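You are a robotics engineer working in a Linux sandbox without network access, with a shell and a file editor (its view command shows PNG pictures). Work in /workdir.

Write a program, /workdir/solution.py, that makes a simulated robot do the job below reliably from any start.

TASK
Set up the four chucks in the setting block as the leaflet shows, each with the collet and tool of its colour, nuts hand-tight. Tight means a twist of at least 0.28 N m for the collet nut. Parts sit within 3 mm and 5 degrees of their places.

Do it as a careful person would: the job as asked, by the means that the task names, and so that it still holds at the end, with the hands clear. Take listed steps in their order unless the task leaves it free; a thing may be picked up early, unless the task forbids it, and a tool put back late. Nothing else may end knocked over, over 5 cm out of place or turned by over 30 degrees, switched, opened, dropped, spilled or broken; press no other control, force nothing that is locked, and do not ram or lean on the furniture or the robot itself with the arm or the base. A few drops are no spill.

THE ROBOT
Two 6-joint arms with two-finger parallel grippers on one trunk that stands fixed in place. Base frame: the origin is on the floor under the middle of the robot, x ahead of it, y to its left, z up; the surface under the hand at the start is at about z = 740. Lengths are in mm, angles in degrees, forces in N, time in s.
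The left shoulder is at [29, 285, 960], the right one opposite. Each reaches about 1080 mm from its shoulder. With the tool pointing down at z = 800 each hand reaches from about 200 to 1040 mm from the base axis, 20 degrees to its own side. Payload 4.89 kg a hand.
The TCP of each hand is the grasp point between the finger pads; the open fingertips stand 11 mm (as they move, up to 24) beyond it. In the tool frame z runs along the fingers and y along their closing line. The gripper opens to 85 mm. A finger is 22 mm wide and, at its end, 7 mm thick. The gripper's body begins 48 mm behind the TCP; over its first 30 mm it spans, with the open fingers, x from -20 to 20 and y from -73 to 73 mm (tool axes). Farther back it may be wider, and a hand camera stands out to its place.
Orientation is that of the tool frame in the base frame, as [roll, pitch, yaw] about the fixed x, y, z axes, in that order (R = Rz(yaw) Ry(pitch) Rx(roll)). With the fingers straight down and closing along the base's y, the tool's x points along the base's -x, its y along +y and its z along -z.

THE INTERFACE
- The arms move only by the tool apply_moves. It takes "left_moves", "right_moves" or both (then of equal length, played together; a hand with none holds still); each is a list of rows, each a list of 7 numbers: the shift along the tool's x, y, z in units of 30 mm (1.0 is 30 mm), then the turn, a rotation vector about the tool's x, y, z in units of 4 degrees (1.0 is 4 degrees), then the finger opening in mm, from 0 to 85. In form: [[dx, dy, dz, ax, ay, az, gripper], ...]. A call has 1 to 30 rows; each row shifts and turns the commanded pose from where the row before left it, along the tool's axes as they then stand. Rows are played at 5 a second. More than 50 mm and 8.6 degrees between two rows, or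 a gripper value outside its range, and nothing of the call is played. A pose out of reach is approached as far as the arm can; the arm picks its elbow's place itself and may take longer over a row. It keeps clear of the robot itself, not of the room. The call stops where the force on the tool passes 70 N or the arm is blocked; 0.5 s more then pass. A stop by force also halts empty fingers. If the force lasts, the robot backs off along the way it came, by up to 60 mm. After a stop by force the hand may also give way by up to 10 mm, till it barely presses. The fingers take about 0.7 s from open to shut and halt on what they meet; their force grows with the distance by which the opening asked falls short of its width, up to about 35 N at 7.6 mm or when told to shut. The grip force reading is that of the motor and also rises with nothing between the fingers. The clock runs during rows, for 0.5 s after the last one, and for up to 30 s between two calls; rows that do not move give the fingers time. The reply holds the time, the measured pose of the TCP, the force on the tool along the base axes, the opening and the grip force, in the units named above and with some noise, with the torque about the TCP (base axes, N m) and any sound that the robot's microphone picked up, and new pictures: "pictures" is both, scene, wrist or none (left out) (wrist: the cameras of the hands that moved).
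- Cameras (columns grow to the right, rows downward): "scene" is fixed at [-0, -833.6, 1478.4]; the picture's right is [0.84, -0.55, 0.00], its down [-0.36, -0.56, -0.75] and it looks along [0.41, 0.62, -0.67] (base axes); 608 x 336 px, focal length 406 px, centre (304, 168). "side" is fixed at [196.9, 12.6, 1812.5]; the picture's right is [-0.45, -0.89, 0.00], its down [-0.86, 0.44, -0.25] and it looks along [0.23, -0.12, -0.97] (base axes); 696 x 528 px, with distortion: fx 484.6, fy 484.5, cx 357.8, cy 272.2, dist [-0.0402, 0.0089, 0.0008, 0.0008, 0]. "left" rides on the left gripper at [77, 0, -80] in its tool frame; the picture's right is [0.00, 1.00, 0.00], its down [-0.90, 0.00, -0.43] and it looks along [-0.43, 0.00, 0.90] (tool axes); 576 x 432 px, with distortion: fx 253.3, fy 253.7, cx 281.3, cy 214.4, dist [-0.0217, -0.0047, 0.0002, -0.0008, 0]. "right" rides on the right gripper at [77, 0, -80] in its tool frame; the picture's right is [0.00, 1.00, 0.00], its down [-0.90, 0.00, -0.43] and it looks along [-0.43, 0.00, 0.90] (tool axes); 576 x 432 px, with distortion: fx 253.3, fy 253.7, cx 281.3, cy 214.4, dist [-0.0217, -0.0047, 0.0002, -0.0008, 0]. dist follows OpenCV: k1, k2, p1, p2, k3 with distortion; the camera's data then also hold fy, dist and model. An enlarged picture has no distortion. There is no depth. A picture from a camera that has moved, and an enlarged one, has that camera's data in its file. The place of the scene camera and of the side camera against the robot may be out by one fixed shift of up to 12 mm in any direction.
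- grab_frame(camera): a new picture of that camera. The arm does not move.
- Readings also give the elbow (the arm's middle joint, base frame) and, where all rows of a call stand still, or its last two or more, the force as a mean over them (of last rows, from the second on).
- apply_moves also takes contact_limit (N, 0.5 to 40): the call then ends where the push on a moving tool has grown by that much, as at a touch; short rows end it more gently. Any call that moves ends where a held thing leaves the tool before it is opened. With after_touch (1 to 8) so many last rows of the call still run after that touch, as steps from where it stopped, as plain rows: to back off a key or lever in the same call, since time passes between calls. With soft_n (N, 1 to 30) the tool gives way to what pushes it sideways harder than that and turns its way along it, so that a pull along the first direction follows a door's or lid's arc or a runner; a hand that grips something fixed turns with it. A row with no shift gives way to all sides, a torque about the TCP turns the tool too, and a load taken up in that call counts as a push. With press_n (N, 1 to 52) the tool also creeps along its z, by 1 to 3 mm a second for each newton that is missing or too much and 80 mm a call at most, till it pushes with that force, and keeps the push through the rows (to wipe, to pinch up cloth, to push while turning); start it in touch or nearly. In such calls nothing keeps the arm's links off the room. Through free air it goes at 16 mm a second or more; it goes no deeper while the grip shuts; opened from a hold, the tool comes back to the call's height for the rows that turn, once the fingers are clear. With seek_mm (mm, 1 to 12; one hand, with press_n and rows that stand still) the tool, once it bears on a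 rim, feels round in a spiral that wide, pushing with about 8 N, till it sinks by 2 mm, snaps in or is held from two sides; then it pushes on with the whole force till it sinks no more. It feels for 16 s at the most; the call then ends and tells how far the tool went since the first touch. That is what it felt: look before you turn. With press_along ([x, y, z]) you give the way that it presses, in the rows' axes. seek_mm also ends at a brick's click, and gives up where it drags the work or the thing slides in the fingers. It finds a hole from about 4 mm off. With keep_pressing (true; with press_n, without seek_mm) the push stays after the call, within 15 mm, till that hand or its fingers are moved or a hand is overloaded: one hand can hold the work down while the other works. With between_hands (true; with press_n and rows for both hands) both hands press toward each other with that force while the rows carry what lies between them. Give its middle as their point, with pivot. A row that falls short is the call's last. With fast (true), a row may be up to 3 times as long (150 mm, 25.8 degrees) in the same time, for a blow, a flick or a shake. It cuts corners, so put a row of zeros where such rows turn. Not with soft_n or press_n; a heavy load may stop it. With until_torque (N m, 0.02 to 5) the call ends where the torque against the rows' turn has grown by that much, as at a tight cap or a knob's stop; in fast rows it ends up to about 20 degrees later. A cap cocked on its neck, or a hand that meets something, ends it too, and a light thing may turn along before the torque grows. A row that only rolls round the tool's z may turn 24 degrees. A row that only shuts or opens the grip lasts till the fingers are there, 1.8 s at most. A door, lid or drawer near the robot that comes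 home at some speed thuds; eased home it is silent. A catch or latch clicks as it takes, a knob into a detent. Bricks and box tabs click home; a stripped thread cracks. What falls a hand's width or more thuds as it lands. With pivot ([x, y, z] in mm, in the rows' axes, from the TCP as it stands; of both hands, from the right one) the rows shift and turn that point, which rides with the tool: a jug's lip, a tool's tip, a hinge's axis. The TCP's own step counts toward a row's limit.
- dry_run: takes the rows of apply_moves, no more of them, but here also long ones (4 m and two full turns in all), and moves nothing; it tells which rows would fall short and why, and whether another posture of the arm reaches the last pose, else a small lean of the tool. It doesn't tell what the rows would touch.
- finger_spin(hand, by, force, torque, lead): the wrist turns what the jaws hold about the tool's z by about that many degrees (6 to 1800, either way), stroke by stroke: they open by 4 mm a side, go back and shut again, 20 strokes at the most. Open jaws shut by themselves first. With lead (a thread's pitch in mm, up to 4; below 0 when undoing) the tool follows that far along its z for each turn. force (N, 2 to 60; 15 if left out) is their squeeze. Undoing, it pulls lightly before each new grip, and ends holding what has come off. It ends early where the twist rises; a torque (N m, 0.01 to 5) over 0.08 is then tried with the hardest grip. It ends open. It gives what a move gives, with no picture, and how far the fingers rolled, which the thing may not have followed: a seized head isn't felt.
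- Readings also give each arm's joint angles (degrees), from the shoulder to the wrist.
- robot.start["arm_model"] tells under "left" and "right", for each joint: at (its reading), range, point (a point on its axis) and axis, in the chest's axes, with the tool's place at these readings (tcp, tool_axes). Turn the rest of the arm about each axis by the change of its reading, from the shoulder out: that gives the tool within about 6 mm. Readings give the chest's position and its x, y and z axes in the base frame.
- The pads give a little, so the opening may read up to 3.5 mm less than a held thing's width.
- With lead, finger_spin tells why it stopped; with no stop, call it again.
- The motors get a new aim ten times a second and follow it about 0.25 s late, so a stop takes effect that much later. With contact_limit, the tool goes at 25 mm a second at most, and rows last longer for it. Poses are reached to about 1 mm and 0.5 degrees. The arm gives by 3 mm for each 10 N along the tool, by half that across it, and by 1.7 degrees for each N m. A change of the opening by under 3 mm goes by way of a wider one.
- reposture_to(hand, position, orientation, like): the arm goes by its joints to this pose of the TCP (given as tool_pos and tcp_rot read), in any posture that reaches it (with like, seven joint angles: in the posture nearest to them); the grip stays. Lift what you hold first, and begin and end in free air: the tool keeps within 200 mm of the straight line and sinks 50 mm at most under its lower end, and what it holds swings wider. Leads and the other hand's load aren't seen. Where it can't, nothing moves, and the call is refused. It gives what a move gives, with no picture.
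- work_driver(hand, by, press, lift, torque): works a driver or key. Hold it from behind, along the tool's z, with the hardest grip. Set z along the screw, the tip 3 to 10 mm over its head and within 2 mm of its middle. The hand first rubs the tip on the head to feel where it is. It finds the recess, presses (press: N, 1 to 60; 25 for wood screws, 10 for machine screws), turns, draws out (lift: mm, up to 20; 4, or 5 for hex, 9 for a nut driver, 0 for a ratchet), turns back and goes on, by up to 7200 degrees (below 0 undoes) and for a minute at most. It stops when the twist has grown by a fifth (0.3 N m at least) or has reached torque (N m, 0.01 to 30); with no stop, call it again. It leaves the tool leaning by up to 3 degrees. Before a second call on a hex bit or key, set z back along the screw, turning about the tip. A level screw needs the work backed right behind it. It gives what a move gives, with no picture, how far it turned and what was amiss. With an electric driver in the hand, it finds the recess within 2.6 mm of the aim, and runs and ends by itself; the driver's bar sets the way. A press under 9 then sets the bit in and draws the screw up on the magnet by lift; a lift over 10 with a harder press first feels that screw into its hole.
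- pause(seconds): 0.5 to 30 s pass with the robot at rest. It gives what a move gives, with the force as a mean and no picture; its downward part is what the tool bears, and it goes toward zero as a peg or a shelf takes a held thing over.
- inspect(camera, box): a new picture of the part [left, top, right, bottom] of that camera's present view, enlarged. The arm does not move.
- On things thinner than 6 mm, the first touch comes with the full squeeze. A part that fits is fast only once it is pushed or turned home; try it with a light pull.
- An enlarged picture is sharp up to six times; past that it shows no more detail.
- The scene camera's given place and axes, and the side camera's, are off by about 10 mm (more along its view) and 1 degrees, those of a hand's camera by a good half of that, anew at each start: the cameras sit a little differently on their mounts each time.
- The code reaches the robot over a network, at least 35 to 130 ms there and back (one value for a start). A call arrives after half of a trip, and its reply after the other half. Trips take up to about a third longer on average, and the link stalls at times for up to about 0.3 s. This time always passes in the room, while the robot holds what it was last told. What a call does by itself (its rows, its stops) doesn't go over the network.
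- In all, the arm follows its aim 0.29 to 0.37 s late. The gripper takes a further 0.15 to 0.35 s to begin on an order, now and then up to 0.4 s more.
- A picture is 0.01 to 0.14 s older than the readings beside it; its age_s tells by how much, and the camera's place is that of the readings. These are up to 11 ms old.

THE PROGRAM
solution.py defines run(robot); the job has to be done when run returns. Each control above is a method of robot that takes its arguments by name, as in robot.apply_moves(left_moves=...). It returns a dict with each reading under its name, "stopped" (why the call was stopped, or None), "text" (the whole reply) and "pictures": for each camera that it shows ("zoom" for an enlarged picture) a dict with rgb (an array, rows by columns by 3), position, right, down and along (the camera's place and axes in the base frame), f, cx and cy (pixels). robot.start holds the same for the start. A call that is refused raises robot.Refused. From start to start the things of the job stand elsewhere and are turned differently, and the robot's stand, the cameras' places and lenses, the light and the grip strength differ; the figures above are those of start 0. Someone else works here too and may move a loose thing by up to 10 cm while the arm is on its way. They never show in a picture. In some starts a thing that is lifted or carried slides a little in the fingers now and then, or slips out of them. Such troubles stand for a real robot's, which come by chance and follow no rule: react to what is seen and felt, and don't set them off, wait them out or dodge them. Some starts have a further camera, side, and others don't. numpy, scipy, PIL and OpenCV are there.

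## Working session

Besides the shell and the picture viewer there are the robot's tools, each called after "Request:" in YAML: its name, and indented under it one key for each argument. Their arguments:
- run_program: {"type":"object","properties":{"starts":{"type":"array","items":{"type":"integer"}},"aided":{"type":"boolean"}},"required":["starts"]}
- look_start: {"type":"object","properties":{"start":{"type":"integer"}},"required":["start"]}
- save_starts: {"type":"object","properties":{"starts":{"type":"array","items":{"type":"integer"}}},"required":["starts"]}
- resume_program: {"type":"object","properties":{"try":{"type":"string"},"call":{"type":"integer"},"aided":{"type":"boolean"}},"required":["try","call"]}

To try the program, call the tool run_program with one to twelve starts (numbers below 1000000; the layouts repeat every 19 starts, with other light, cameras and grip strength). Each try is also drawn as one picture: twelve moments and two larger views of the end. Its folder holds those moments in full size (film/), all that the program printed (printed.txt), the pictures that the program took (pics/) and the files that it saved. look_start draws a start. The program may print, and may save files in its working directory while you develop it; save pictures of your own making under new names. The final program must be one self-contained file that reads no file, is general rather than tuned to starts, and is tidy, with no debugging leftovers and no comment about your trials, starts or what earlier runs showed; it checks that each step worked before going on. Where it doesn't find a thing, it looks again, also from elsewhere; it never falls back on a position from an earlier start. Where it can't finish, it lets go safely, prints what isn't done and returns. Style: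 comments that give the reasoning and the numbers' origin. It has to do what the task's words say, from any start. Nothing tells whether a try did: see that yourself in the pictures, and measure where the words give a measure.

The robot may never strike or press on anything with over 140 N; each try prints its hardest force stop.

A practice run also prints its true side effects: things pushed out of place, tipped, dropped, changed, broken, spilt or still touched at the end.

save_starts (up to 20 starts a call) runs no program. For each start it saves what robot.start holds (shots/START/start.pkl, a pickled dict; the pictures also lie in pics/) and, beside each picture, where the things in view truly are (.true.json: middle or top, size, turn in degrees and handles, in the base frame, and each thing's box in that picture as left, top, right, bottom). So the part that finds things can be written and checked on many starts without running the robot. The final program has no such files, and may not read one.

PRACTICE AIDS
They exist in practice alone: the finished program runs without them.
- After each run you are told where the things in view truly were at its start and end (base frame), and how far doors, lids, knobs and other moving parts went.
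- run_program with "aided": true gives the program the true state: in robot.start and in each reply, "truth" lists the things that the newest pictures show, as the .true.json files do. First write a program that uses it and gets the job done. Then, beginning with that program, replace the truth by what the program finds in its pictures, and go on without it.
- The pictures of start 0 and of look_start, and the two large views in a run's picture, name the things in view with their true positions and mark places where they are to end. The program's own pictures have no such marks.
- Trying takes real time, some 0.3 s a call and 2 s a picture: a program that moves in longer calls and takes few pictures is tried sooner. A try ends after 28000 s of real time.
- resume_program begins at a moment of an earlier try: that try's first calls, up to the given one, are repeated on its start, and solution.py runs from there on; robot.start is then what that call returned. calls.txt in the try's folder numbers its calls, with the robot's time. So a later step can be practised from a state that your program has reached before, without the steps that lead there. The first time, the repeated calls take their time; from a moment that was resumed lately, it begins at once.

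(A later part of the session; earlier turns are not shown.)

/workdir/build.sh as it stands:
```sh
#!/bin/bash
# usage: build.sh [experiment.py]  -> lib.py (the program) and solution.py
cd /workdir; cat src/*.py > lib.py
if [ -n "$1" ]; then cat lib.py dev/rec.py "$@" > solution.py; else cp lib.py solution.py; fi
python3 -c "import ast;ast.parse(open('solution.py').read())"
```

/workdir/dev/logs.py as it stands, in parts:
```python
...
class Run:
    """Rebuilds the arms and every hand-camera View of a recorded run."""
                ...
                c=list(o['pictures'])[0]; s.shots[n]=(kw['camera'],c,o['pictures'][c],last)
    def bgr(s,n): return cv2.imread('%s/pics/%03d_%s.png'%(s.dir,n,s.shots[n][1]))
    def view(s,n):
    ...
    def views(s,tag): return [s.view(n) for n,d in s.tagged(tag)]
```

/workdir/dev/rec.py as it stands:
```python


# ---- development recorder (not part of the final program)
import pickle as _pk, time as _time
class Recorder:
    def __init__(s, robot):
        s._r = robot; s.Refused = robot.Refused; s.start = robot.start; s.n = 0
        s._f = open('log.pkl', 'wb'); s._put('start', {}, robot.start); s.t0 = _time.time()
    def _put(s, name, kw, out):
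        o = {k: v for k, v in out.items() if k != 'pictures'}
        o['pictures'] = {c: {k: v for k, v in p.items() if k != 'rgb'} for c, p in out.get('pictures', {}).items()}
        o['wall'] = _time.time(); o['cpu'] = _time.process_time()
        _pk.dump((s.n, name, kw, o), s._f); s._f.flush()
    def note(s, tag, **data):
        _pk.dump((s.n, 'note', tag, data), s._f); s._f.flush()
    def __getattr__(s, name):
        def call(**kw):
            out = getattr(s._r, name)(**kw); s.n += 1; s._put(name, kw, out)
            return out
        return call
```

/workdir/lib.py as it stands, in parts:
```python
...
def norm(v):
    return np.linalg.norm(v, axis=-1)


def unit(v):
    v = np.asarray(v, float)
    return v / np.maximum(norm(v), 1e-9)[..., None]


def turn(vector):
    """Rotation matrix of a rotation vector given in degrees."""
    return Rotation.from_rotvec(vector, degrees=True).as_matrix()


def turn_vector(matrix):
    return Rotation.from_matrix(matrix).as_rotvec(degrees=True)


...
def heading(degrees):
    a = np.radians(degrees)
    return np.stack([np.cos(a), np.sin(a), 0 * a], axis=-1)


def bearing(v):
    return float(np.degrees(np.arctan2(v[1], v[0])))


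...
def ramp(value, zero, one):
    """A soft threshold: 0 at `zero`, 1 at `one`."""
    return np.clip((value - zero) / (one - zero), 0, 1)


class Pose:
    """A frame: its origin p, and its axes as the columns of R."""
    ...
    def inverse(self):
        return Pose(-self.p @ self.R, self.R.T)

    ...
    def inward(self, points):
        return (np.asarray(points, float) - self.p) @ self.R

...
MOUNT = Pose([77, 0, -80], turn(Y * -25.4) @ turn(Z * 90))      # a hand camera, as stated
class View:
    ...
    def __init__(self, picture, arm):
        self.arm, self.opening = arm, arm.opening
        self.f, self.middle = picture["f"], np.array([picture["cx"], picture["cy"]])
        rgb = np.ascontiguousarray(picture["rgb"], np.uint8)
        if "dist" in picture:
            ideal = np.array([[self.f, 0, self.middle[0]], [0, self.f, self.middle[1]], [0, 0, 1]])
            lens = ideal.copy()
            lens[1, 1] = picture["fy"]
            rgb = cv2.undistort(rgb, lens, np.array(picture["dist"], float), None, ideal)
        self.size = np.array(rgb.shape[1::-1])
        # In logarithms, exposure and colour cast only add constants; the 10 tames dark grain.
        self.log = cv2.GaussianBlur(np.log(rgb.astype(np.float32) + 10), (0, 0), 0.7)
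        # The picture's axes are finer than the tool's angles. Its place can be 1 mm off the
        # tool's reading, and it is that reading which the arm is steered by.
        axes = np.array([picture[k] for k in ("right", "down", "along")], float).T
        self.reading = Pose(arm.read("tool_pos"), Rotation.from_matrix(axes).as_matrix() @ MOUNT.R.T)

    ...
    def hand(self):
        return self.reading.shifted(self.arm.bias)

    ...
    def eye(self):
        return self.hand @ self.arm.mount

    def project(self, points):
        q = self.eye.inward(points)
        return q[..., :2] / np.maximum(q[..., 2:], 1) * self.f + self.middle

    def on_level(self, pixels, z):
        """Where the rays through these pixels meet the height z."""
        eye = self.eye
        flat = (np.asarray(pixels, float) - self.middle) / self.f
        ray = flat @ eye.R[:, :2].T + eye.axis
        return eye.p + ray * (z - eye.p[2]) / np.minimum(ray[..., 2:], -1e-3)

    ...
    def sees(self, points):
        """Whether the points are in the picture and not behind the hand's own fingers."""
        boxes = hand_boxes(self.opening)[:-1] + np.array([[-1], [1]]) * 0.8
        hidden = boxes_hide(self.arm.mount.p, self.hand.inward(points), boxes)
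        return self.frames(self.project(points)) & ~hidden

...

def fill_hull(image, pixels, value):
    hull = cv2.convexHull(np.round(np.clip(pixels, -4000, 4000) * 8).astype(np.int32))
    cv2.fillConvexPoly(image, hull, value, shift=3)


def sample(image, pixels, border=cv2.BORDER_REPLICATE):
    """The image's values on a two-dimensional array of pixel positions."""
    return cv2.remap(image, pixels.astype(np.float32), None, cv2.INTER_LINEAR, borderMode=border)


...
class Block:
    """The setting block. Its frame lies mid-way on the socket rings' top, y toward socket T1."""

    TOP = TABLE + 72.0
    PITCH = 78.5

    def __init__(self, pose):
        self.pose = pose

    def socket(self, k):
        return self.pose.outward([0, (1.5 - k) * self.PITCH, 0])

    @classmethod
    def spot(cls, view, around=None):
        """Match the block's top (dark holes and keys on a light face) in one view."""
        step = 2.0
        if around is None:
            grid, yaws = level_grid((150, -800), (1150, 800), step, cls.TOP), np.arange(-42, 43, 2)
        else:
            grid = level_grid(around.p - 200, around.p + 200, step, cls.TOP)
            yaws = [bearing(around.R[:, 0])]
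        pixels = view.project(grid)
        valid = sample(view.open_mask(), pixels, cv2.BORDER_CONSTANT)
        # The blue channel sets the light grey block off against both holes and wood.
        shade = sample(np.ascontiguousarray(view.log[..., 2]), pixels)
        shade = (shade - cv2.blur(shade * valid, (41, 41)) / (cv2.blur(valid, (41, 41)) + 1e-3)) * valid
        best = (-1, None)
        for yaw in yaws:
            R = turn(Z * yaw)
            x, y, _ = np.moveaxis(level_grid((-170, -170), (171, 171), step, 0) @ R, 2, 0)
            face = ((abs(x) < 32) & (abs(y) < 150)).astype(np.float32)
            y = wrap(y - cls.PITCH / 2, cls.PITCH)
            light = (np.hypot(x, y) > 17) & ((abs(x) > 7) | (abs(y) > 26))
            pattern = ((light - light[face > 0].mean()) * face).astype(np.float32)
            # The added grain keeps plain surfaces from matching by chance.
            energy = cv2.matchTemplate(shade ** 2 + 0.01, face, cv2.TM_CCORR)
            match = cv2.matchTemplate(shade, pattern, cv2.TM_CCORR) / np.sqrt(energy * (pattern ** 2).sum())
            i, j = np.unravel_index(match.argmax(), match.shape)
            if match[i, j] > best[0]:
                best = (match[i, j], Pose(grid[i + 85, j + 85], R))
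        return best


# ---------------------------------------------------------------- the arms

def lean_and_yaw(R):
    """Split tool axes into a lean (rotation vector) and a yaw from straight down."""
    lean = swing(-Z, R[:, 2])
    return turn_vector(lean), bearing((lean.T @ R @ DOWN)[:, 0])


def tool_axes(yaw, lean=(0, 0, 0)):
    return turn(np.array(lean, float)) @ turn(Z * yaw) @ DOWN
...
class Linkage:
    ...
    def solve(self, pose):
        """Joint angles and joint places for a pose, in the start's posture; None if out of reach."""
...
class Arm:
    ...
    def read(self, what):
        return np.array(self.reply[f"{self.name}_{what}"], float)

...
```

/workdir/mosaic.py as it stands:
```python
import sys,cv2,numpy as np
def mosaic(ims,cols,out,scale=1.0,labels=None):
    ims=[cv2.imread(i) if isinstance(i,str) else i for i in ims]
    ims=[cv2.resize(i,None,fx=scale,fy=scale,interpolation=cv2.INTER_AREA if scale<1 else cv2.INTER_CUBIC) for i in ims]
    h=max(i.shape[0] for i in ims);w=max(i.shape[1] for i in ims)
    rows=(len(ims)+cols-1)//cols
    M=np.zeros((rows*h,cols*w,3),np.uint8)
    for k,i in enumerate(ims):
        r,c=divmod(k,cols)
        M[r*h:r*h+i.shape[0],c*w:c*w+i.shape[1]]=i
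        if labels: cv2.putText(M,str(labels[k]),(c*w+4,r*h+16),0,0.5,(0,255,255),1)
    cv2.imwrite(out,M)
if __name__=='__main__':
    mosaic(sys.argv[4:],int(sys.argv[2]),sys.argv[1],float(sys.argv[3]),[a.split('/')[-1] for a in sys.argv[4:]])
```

```bash
cd /workdir; python3 - <<'E'
s=open('src/20_view.py').read()
s=s.replace('''        # In logarithms, exposure and colour cast only add constants; the 10 tames dark grain.
        self.log = cv2.GaussianBlur(np.log(rgb.astype(np.float32) + 10), (0, 0), 0.7)
''','''        self.rgb = cv2.GaussianBlur(rgb.astype(np.float32), (0, 0), 0.7)
''')
s=s.replace('''def fill_hull(''','''def tones(rgb):
    """In logarithms, exposure and colour cast only add constants; the 10 tames dark grain."""
    return np.log(rgb + 10)


def fill_hull(''')
open('src/20_view.py','w').write(s)
s=open('src/40_block.py').read()
s=s.replace("sample(np.ascontiguousarray(view.log[..., 2]), pixels)","tones(sample(view.rgb, pixels)[..., 2])")
s+='''
    @classmethod
    def outline(cls, eye):
        """The block's crisp edges as seen from `eye` (block frame): long edges and key tops."""
        outline = Outline()
        for x in (-34.1, 34.1):
            outline.add_line([x, -140, -3.2], [x, 140, -3.2], X * x, None, gap=5)
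        for y in (np.arange(4) - 1.5) * cls.PITCH:
            for key in (Y * (y - 22), Y * (y + 22)):
                for out, half, wide in ((X, 7.25, 4), (-X, 7.25, 4), (Y, 4, 7.25), (-Y, 4, 7.25)):
                    middle, along = key + out * half, np.cross(out, Z) * (wide - 1.5)
                    # Where a key's side faces the camera, its outline is its foot, not its top.
                    middle[2] = 0 if (eye - middle) @ out > 0 else cls.KEY
                    outline.add_line(middle - along, middle + along, out, "dark", gap=1.2)
            for r, rim in ((16.9, heading(np.r_[-48:49:6, 132:229:6])),):
                near = rim @ unit(eye - Y * y) > -0.15
                outline.add(Y * y + r * rim[near], np.cross(rim[near], Z), rim[near], "dark")
        return outline.done()


def calibrate(block, views):
    """Fit the block's pose, each camera's seat and the second arm's offset to views of the block."""
    arms = list(dict.fromkeys(view.arm for view in views))
    rough = block.pose
    # What the task says of the cameras' seats (6 mm, 0.6 degrees) bounds the fit.
    spread = np.r_[50, 50, 1, 10, np.tile([6, 6, 6, 0.8, 0.8, 0.8, 1, 1, 1], len(arms))]

    def place(x):
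        block.pose = Pose(rough.p + x[:3], turn(Z * x[3]) @ rough.R)
        for arm, own in zip(arms, x[4:].reshape(-1, 9)):
            arm.mount, arm.bias = MOUNT @ Pose(own[:3], turn(own[3:6])), own[6:].copy()
        return block.pose

    # The cameras start up to 10 mm out, too far for edges, so whole matches come first.
    place(0 * spread)
    marks = []
    for view in views:
        seen = Block.spot(view, rough)[1]
        middle = seen.inward(view.on_level(view.size / 2, Block.TOP))
        marks.append((view, middle, view.size / 2))

    def misses(x):
        pose = place(x)
        return np.concatenate([(view.on_level(pixel, pose.p[2]) - pose.outward(mark))[:2]
                               for view, mark, pixel in marks] + [x / spread, x[3:4]])

    x = least_squares(misses, 0 * spread, loss="soft_l1").x
    return fit_edges(Block.outline, place, spread, views, (3, 2.5, 2, 1.5, 1, 1, 0.7, 0.7), x)
'''
s=s.replace("    PITCH = 78.5\n","    PITCH = 78.5\n    KEY = 5.5\n")
open('src/40_block.py','w').write(s)
E
cat > src/30_fit.py <<'E'


# ---------------------------------------------------------------- fitting shapes to edges

# How each material stands out from wood and steel, as weights of the tones R, G and B.
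CONTRAST = {"red": (1, -0.6, -0.4), "yellow": (0.45, 0.45, -0.9), "green": (-0.9, 1, -0.1),
            "blue": (-0.8, 0, 0.8), "dark": (-0.6, -0.3, -0.1)}


class Outline:
    """Edge points of a model: where each is, how it runs, which way is out and what lies inside."""

    def __init__(self):
        self.pieces = []

    def add(self, points, tangents, outward, material):
        contrast = np.array(CONTRAST.get(material, (0, 0, 0)), float)
        self.pieces.append(np.stack(np.broadcast_arrays(points, tangents, outward, contrast)))

    def add_line(self, a, b, outward, material, gap=1.5):
        a, b = np.array(a, float), np.array(b, float)
        n = max(1, round(norm(b - a) / gap))
        self.add(a + np.outer((np.arange(n) + 0.5) / n, b - a), unit(b - a), unit(outward), material)

    def done(self):
        return np.concatenate(self.pieces, axis=1)


def find_edges(view, pose, outline, reach):
    """For each outline point, the best edge within `reach` mm across it.

    Returns the visible points, the edges' pixels, their normals, weights from 0 to 1, the pixels
    to a mm and whether a contrast was expected there.
    """
    points, tangents, outward, contrast = outline[:, view.sees(pose.outward(outline[0]))]
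    if len(points) < 5:
        return None
    world = pose.outward(points)
    pixels = view.project(world)
    along = unit(view.project(pose.outward(points + 0.1 * tangents)) - pixels)
    across = along[:, ::-1] * (1, -1)
    out = view.project(pose.outward(points + 0.1 * outward)) - pixels
    across *= np.where((out * across).sum(axis=1) < 0, -1, 1)[:, None]
    scale = view.f / np.median(view.eye.inward(world)[:, 2])
    span = max(reach * scale, 2.0)
    s = np.arange(-np.ceil(span) - 2.5, np.ceil(span) + 2.6, 0.5)
    line = pixels[:, None] + s[:, None] * across[:, None]
    rgb = sum(sample(view.rgb, line + k * along[:, None]) for k in (-1.5, 0, 1.5)) / 3
    # The steepest change gives the place; the change of tone tells whether it is the right edge.
    slope, s = norm(rgb[:, 5:-3] - rgb[:, 3:-5]), s[4:-4]
    fall = np.einsum("nsc,nc->ns", tones(rgb[:, :-8]) - tones(rgb[:, 8:]), contrast)
    marked = contrast.any(axis=1)
    merit = slope * np.where(marked[:, None], ramp(fall, 0.04, 0.3), 0.5)
    peak = (slope[:, 1:-1] >= slope[:, :-2]) & (slope[:, 1:-1] > slope[:, 2:])
    merit = merit[:, 1:-1] * peak
    best = (merit * np.exp(-0.5 * (s[1:-1] / span) ** 2)).argmax(axis=1)
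    n = np.arange(len(best))
    a, b, c = (slope[n, best + k] for k in range(3))
    offset = s[best + 1] + np.clip(0.25 * (a - c) / np.minimum(a - 2 * b + c, -1e-6), -0.25, 0.25)
    weight = ramp(merit[n, best], 2.0, 10.0)        # grey levels a pixel; grain stays under 2
    return points, pixels + offset[:, None] * across, across, weight, scale, marked


def fit_edges(outline_from, place, spread, views, reaches, x=None):
    """Move a model until its outline lies on the pictures' edges.

    `place` turns the unknowns into the model's pose and `spread` says how far each may stray.
    Returns the pose and the share of the marked outline that found its edge.
    """
    spread = np.array(spread, float)
    x = 0 * spread if x is None else x.copy()
    for reach in reaches:
        pose = place(x)
        found = [(view, find_edges(view, pose, outline_from(pose.inward(view.eye.p)), reach))
                 for view in views]
        found = [(view, *edges) for view, edges in found if edges]
        if not found:
            return pose, 0.0
        weight = np.concatenate([f[4] for f in found])
        marked = np.concatenate([f[6] for f in found])
        # An edge is good to a third of the search width, and to half a pixel at best.
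        slack = np.concatenate([np.full(len(f[1]), max(reach * f[5] / 3, 0.5)) for f in found])

        def misses(x):
            pose = place(x)
            return np.concatenate([((view.project(pose.outward(points)) - pixels) * across).sum(axis=1)
                                   for view, points, pixels, across, *_ in found]) / slack

        miss = misses(x)
        slopes = np.array([(misses(x + 0.01 * e) - miss) / 0.01 for e in np.eye(len(x))]).T
        change = 0 * x
        for _ in range(6):
            # Neighbouring points err together, so about five of them count as one.
            w = weight / (1 + (miss + slopes @ change) ** 2) / 5
            change = -np.linalg.solve(slopes.T @ (slopes * w[:, None]) + np.diag(spread ** -2),
                                      slopes.T @ (w * miss) + x / spread ** 2)
        x += change
    on_edge = (abs(miss + slopes @ change) < 2) & (weight > 0.1)
    return place(x), float(on_edge[marked].sum() / max(marked.sum(), 20))
E
./build.sh; cat > dev/t_cal.py <<'E'
import sys;sys.path.insert(0,'dev')
from logs import *
from lib import *
import time
from mosaic import mosaic
def draw(v,pose,ol,s=1.5,col=(0,0,255)):
    im=cv2.resize((255*(v.bgr/255.)**.7).astype('u1'),None,fx=s,fy=s,interpolation=cv2.INTER_CUBIC)
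    P=pose.outward(ol(pose.inward(v.eye.p))[0]);P=P[v.sees(P)]
    for u in (v.project(P)+.5)*s-.5: cv2.circle(im,tuple(np.round(u).astype(int).tolist()),1,col,-1)
    return im
if __name__=='__main__':
  C={};ims=[]
  for d in sorted(glob.glob('runs/006*')):
    r=Run(d);t=time.time()
    sv=r.views('survey'); sc,p=max((Block.spot(v) for v in (sv[3],sv[9])),key=lambda a:a[0])
    b=Block(p);V=r.views('cal');_,q=calibrate(b,V)
    o=[]
    for a in r.arms.values():
        m=MOUNT.inverse()@a.mount;o+=[m.p,turn_vector(m.R),a.bias]
    print(d[9:],round(float(sc),2),b.pose.p,round(bearing(b.pose.R[:,0]),2),round(q,2),*o,round(time.time()-t,1))
    C[d]=(b.pose,{h:(a.mount,a.bias) for h,a in r.arms.items()})
    for v in r.views('fingers'):
        for s in(1,-1):
            y=s*v.opening/2
            G=np.dstack(np.meshgrid(np.arange(5,15,.1),[0.],np.arange(5,15,.1),indexing='ij')).reshape(100,3,100).transpose(0,2,1)
            Y_,Z_=np.meshgrid(y+np.arange(-5,5,.1),11+np.arange(-5,5,.1))
            im=sample(v.bgr,v.project(v.hand.outward(np.dstack([0*Y_+11,Y_,Z_]))));im=(255*(im/255.)**.5).astype('u1');im[50,::3]=im[::3,50]=(0,0,255)
            ims.append(im)
  pickle.dump(C,open('cal006.pkl','wb'));mosaic(ims,12,'v/a.png',1.2)
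E
python3 dev/t_cal.py
```

```text
[ WARN:0@0.267] global loadsave.cpp:275 findDecoder imread_('runs/006_start0/pics/005_right.png'): can't open/read file: check file path/integrity
Traceback (most recent call last):
  File "/workdir/dev/t_cal.py", line 15, in <module>
    sv=r.views('survey'); sc,p=max((Block.spot(v) for v in (sv[3],sv[9])),key=lambda a:a[0])
  File "/workdir/dev/logs.py", line 32, in views
    def views(s,tag): return [s.view(n) for n,d in s.tagged(tag)]
                              ~~~~~~^^^
  File "/workdir/dev/logs.py", line 29, in view
    b=s.bgr(n); v=lib.View(dict(p,rgb=b[:,:,::-1]),a); v.bgr=b; v.n=n
                                      ~^^^^^^^^^^
TypeError: 'NoneType' object is not subscriptable
```

View /workdir/v/a.png

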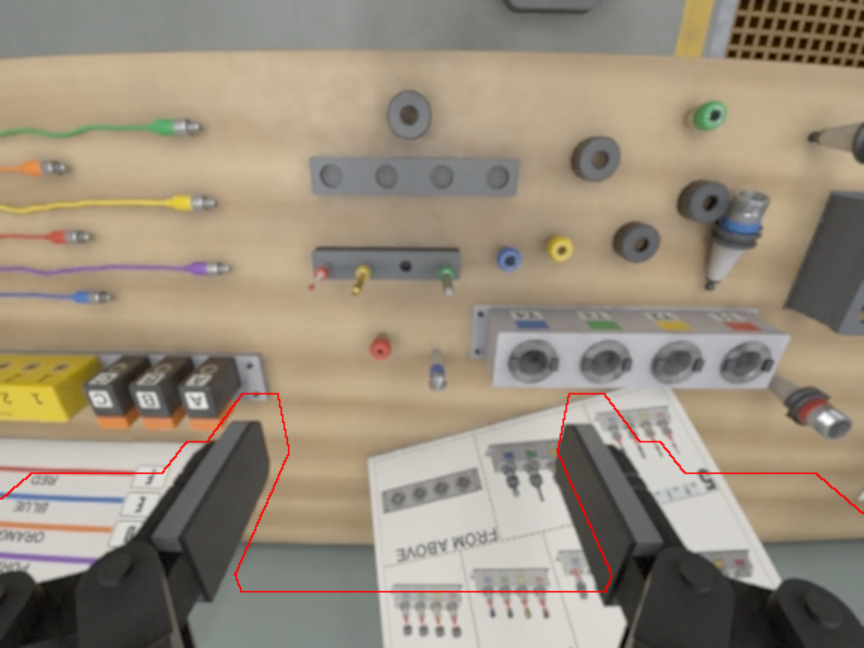

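```bash
cd /workdir; ls runs/006_start0/pics/*.png | xargs -n1 basename | tr '\n' ' '; python3 -c "
import sys;sys.path.insert(0,'dev')
from logs import *
r=Run('runs/006_start0');print(list(r.shots))"
```

```text
000_left.png 000_right.png 000_scene.png 000_side.png 006_right.png 009_right.png 012_right.png 016_right.png 019_right.png 022_right.png 026_zoom.png 029_zoom.png 033_zoom.png 036_zoom.png 039_zoom.png 043_zoom.png 046_zoom.png 047_zoom.png 051_zoom.png 054_zoom.png 058_zoom.png 061_zoom.png 065_zoom.png 068_zoom.png 072_zoom.png 075_zoom.png 079_zoom.png 082_zoom.png 086_zoom.png 089_zoom.png 093_zoom.png 096_zoom.png 100_zoom.png 103_zoom.png 107_zoom.png 110_zoom.png 114_zoom.png 117_zoom.png 121_zoom.png 124_zoom.png 128_zoom.png 131_zoom.png 135_zoom.png 138_zoom.png 144_left.png 147_left.png 151_left.png 154_left.png 157_left.png 161_left.png 164_zoom.png 167_zoom.png 171_zoom.png 174_zoom.png 177_zoom.png 181_zoom.png 184_zoom.png 185_zoom.png 189_zoom.png 192_zoom.png 195_zoom.png 199_zoom.png 202_zoom.png 205_zoom.png [5, 8, 11, 14, 17, 20, 23, 26, 29, 32, 35, 38, 41, 42, 45, 48, 51, 54, 57, 60, 63, 66, 69, 72, 75, 78, 81, 84, 87, 90, 93, 96, 99, 102, 105, 108, 111, 114, 117, 120, 125, 128, 131, 134, 137, 140, 143, 146, 149, 152, 155, 158, 161, 162, 165, 168, 171, 174, 177, 180]
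```

```bash
cd /workdir; head -8 runs/006_start0/calls.txt; python3 - <<'E'
s=open('dev/logs.py').read()
s=s.replace("    def bgr(s,n): return cv2.imread('%s/pics/%03d_%s.png'%(s.dir,n,s.shots[n][1]))","""        fs=[f for f in glob.glob(s.dir+'/pics/*.png') if not f.split('/')[-1].startswith('000_')]
        fs.sort(key=lambda f:int(f.split('/')[-1].split('_')[0])); fs=fs[max(0,len(fs)-len(s.shots)):]
        if len(fs)!=len(s.shots): print('pictures',len(fs),'shots',len(s.shots))
        s.files=dict(zip(s.shots,fs))
    def bgr(s,n): return cv2.imread(s.files[n])""")
open('dev/logs.py','w').write(s)
E
python3 dev/t_cal.py
```

```text
1 0.1 s dry_run
2 3.2 s apply_moves
3 3.2 s dry_run
4 5.9 s apply_moves
5 6.0 s grab_frame
6 6.0 s dry_run
7 7.9 s apply_moves
8 8.0 s grab_frame
start0 0.85 [ 579.69 -220.01  811.77] 0.07 0.85 [-1.7  -7.8  -1.78] [-0.25 -0.26 -0.07] [-0.21  0.53  0.37] [ 2.67  1.27 -5.52] [0.29 0.61 0.36] [ 0.21 -0.53 -0.14] 1.5
start10 0.85 [ 479.92 -119.93  812.04] -0.08 0.87 [-0.11  2.37 -0.96] [ 0.   -0.05  0.04] [ 0.02  0.49 -0.21] [ -4.47   5.83 -15.47] [ 0.22 -0.17  0.08] [-0.02 -0.49  0.17] 1.5
start11 0.85 [529.83 -20.45 811.99] -0.06 0.85 [ 0.03 -0.71 -1.37] [ 0.18 -0.31  0.18] [ 0.01  0.46 -0.19] [ -0.13  -0.68 -10.06] [-0.25 -0.37  0.09] [-0.01 -0.46  0.2 ] 1.4
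start13 0.83 [ 479.94 -220.14  811.75] 0.01 0.86 [-0.65 -2.31  3.03] [-0.36 -0.22 -0.94] [-0.06  0.55  0.11] [ 3.13  2.06 -5.49] [-0.27  0.23 -0.09] [ 0.06 -0.55  0.14] 1.4
start14 0.83 [629.92 -70.04 811.9 ] 0.04 0.86 [ 2.55  3.78 -5.1 ] [0.3  0.18 0.27] [-0.05  0.5   0.24] [ 5.27  1.12 -5.36] [-0.73  0.33  0.45] [ 0.05 -0.5  -0.13] 1.4
start15 0.86 [ 479.71 -220.01  811.98] -0.07 0.84 [-2.95 -2.57 -7.74] [-0.28  0.14  0.03] [0.05 0.43 0.47] [ 0.32 -4.54  5.41] [ 0.23  0.64 -0.28] [-0.05 -0.43 -0.46] 1.4
start16 0.84 [ 530.07 -170.26  811.88] 0.05 0.84 [ 5.2  -8.65 -2.16] [ 0.03 -0.32  0.76] [-0.05  0.54 -0.13] [ 1.82 -7.48 10.81] [-0.05  0.15  0.24] [ 0.05 -0.54  0.25] 1.5
start17 0.84 [830.01  30.01 812.01] 0.1 0.85 [ 1.66  2.59 -8.2 ] [-0.38 -0.13 -0.23] [-0.09  0.5   0.15] [0.9  5.59 1.42] [0.42 0.62 0.11] [ 0.09 -0.51 -0.16] 1.5
start18 0.86 [729.85 -70.21 811.72] 0.15 0.85 [-4.45 -1.12 -0.13] [-0.19  0.33 -0.01] [-0.32  0.52  0.35] [ 2.35 -5.72  3.62] [-0.03  0.02 -0.7 ] [ 0.32 -0.52 -0.08] 1.4
start2 0.85 [529.77 -69.96 811.78] -0.02 0.84 [-5.36 -4.63  6.45] [-0.28  0.07 -0.05] [0.04 0.47 0.  ] [-4.44 -0.2  -4.7 ] [-0.2   0.1  -0.13] [-0.04 -0.47  0.22] 1.4
start3 0.85 [ 479.63 -220.15  812.07] 0.09 0.85 [-1.09 -5.44 -2.17] [0.17 0.55 0.23] [-0.18  0.5  -0.05] [ 2.8  -1.92  7.97] [ 0.25 -0.3  -0.04] [ 0.18 -0.5  -0.02] 1.5
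start4 0.85 [ 529.73 -170.32  812.01] 0.07 0.85 [ -4.3    3.23 -12.72] [-0.3  -0.13  0.13] [-0.17  0.48 -0.28] [ 2.9  -3.35  9.3 ] [-0.27  0.31 -0.12] [ 0.17 -0.48  0.27] 1.4
```

View /workdir/v/a.png

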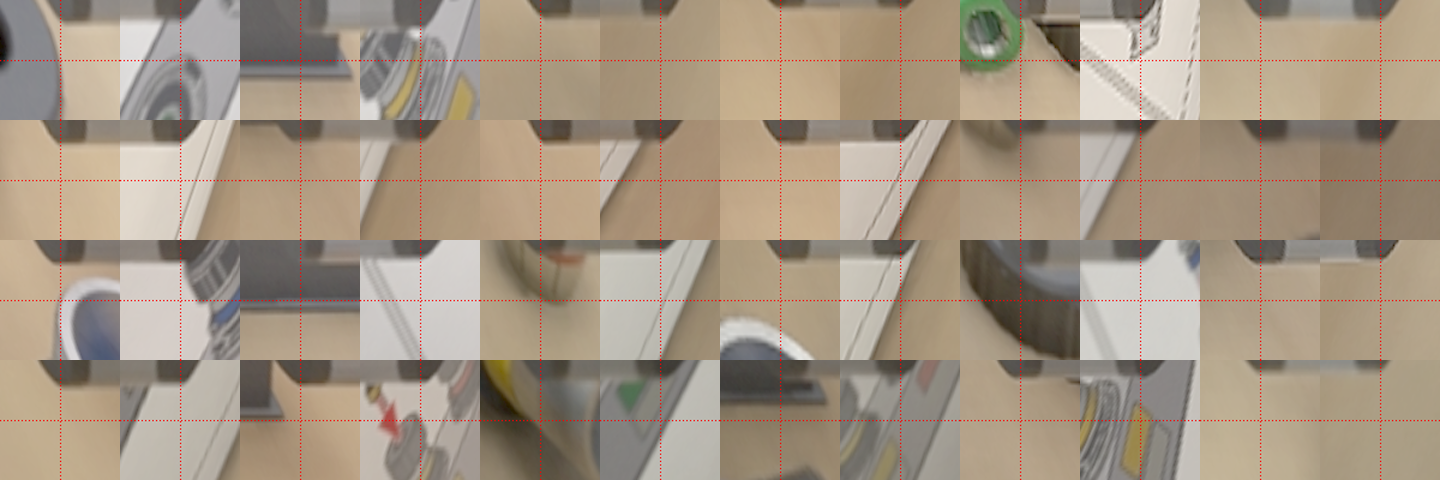

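```bash
cd /workdir && ls && cat build.sh && cat src/10_base.py src/20_view.py
```

```text
base0.py
build.sh
cal0.py
cal006.pkl
cal1.py
cal_s0.npy
dev
lib.py
mosaic.py
pics
prof0.py
runs
shots
solution.py
src
start0
t1.py
tools_truth.py
v
#!/bin/bash
# usage: build.sh [experiment.py]  -> lib.py (the program) and solution.py
cd /workdir; cat src/*.py > lib.py
if [ -n "$1" ]; then cat lib.py dev/rec.py "$@" > solution.py; else cp lib.py solution.py; fi
python3 -c "import ast;ast.parse(open('solution.py').read())"
import cv2
import numpy as np
from scipy import ndimage
from scipy.optimize import least_squares, linear_sum_assignment
from scipy.spatial.transform import Rotation

TABLE = 740.0                       # height of the bench, from the task
X, Y, Z = np.eye(3)
DOWN = np.diag([-1.0, 1.0, -1.0])   # tool axes with the fingers straight down
COLOURS = ("red", "yellow", "green", "blue")    # T1 to T4 on the leaflet


class Trouble(Exception):
    """A step did not work as meant; the caller looks again and retries."""


# ---------------------------------------------------------------- geometry

def norm(v):
    return np.linalg.norm(v, axis=-1)


def unit(v):
    v = np.asarray(v, float)
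    return v / np.maximum(norm(v), 1e-9)[..., None]


def turn(vector):
    """Rotation matrix of a rotation vector given in degrees."""
    return Rotation.from_rotvec(vector, degrees=True).as_matrix()


def turn_vector(matrix):
    return Rotation.from_matrix(matrix).as_rotvec(degrees=True)


def angle(a, b):
    return float(np.degrees(np.arctan2(norm(np.cross(a, b)), np.dot(a, b))))


def swing(a, b):
    """The smallest rotation that takes direction a to direction b."""
    across = np.cross(a, b)
    return turn((unit(across) if norm(across) > 1e-9 else X) * angle(a, b))


def heading(degrees):
    a = np.radians(degrees)
    return np.stack([np.cos(a), np.sin(a), 0 * a], axis=-1)


def bearing(v):
    return float(np.degrees(np.arctan2(v[1], v[0])))


def wrap(degrees, period=360.0):
    return (degrees + period / 2) % period - period / 2


def ramp(value, zero, one):
    """A soft threshold: 0 at `zero`, 1 at `one`."""
    return np.clip((value - zero) / (one - zero), 0, 1)


class Pose:
    """A frame: its origin p, and its axes as the columns of R."""

    def __init__(self, p=(0, 0, 0), R=np.eye(3)):
        self.p, self.R = np.array(p, float), np.array(R, float)

    def __matmul__(self, other):
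        return Pose(self.p + self.R @ other.p, self.R @ other.R)

    @property
    def axis(self):
        return self.R[:, 2]

    def inverse(self):
        return Pose(-self.p @ self.R, self.R.T)

    def outward(self, points):
        return np.asarray(points, float) @ self.R.T + self.p

    def inward(self, points):
        return (np.asarray(points, float) - self.p) @ self.R

    def shifted(self, by):
        return Pose(self.p + by, self.R)

    def at_height(self, z):
        return Pose([self.p[0], self.p[1], z], self.R)

    def turned(self, matrix, about):
        return Pose(about + matrix @ (self.p - about), matrix @ self.R)


# ---------------------------------------------------------------- the gripper's shape

def fingertip(opening):
    """How far the fingertips stand beyond the TCP.

    They swing on 57.5 mm links, which gives the stated 11 mm when open and 24 mm when shut.
    """
    return np.sqrt(57.5 ** 2 - (opening / 2 - 5.5) ** 2) - 33.0


def hand_boxes(opening):
    """The hand as boxes (low corner, high corner) in the tool frame, fingers first."""
    y, tip = opening / 2, fingertip(opening)
    finger = [((-11, y, tip - 20), (11, y + 10, tip)),
              ((-11, y, tip - 38), (11, y + 15, tip - 20)),
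              ((-20, y, -60), (20, max(y + 32, 64), tip - 38))]
    mirrored = [((a[0], -b[1], a[2]), (b[0], -a[1], b[2])) for a, b in finger]
    body = [((-20, -45, -78), (20, 45, -48)),
            ((-42, -48, -150), (42, 48, -62)),
            ((40, -26, -130), (108, 26, -62))]      # the camera and its bracket
    return np.array(finger + mirrored + body, float)


def box_gap(points, boxes):
    """Distance from each point to each box, shaped (points, boxes)."""
    p = points[:, None]
    return norm(np.maximum(np.maximum(boxes[:, 0] - p, p - boxes[:, 1]), 0))


def boxes_hide(eye, points, boxes):
    """Whether any box lies on the line of sight to each point."""
    way = (points - eye)[:, None] + 1e-9
    a, b = (boxes[:, 0] - eye) / way, (boxes[:, 1] - eye) / way
    enter, leave = np.minimum(a, b).max(axis=2), np.maximum(a, b).min(axis=2)
    return ((enter < leave) & (enter < 1) & (leave > 0)).any(axis=1)


# ---------------------------------------------------------------- pictures

MOUNT = Pose([77, 0, -80], turn(Y * -25.4) @ turn(Z * 90))      # a hand camera, as stated


class View:
    """A hand camera's picture, free of distortion, with the pose it was taken from."""

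    def __init__(self, picture, arm):
        self.arm, self.opening = arm, arm.opening
        self.f, self.middle = picture["f"], np.array([picture["cx"], picture["cy"]])
        rgb = np.ascontiguousarray(picture["rgb"], np.uint8)
        if "dist" in picture:
            ideal = np.array([[self.f, 0, self.middle[0]], [0, self.f, self.middle[1]], [0, 0, 1]])
            lens = ideal.copy()
            lens[1, 1] = picture["fy"]
            rgb = cv2.undistort(rgb, lens, np.array(picture["dist"], float), None, ideal)
        self.size = np.array(rgb.shape[1::-1])
        self.rgb = cv2.GaussianBlur(rgb.astype(np.float32), (0, 0), 0.7)
        # The picture's axes are finer than the tool's angles. Its place can be 1 mm off the
        # tool's reading, and it is that reading which the arm is steered by.
        axes = np.array([picture[k] for k in ("right", "down", "along")], float).T
        self.reading = Pose(arm.read("tool_pos"), Rotation.from_matrix(axes).as_matrix() @ MOUNT.R.T)

    @property
    def hand(self):
        return self.reading.shifted(self.arm.bias)

    @property
    def eye(self):
        return self.hand @ self.arm.mount

    def project(self, points):
        q = self.eye.inward(points)
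        return q[..., :2] / np.maximum(q[..., 2:], 1) * self.f + self.middle

    def on_level(self, pixels, z):
        """Where the rays through these pixels meet the height z."""
        eye = self.eye
        flat = (np.asarray(pixels, float) - self.middle) / self.f
        ray = flat @ eye.R[:, :2].T + eye.axis
        return eye.p + ray * (z - eye.p[2]) / np.minimum(ray[..., 2:], -1e-3)

    def frames(self, pixels, margin=3):
        return ((pixels > margin) & (pixels < self.size - 1 - margin)).all(axis=-1)

    def sees(self, points):
        """Whether the points are in the picture and not behind the hand's own fingers."""
        boxes = hand_boxes(self.opening)[:-1] + np.array([[-1], [1]]) * 0.8
        hidden = boxes_hide(self.arm.mount.p, self.hand.inward(points), boxes)
        return self.frames(self.project(points)) & ~hidden

    def open_mask(self, margin=3.0):
        """1 where the picture shows the room and 0 where it shows the hand."""
        mask = np.ones(self.size[::-1], np.float32)
        corners = np.indices((2, 2, 2)).reshape(3, -1).T
        for low, high in hand_boxes(self.opening)[:-1]:
            box = np.where(corners, high + margin, low - margin)
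            fill_hull(mask, self.project(self.hand.outward(box)), 0)
        return mask


def tones(rgb):
    """In logarithms, exposure and colour cast only add constants; the 10 tames dark grain."""
    return np.log(rgb + 10)


def fill_hull(image, pixels, value):
    hull = cv2.convexHull(np.round(np.clip(pixels, -4000, 4000) * 8).astype(np.int32))
    cv2.fillConvexPoly(image, hull, value, shift=3)


def sample(image, pixels, border=cv2.BORDER_REPLICATE):
    """The image's values on a two-dimensional array of pixel positions."""
    return cv2.remap(image, pixels.astype(np.float32), None, cv2.INTER_LINEAR, borderMode=border)


def level_grid(low, high, step, z):
    x, y = np.meshgrid(np.arange(low[0], high[0], step), np.arange(low[1], high[1], step),
                       indexing="ij")
    return np.dstack([x, y, np.full(x.shape, z, float)])
```

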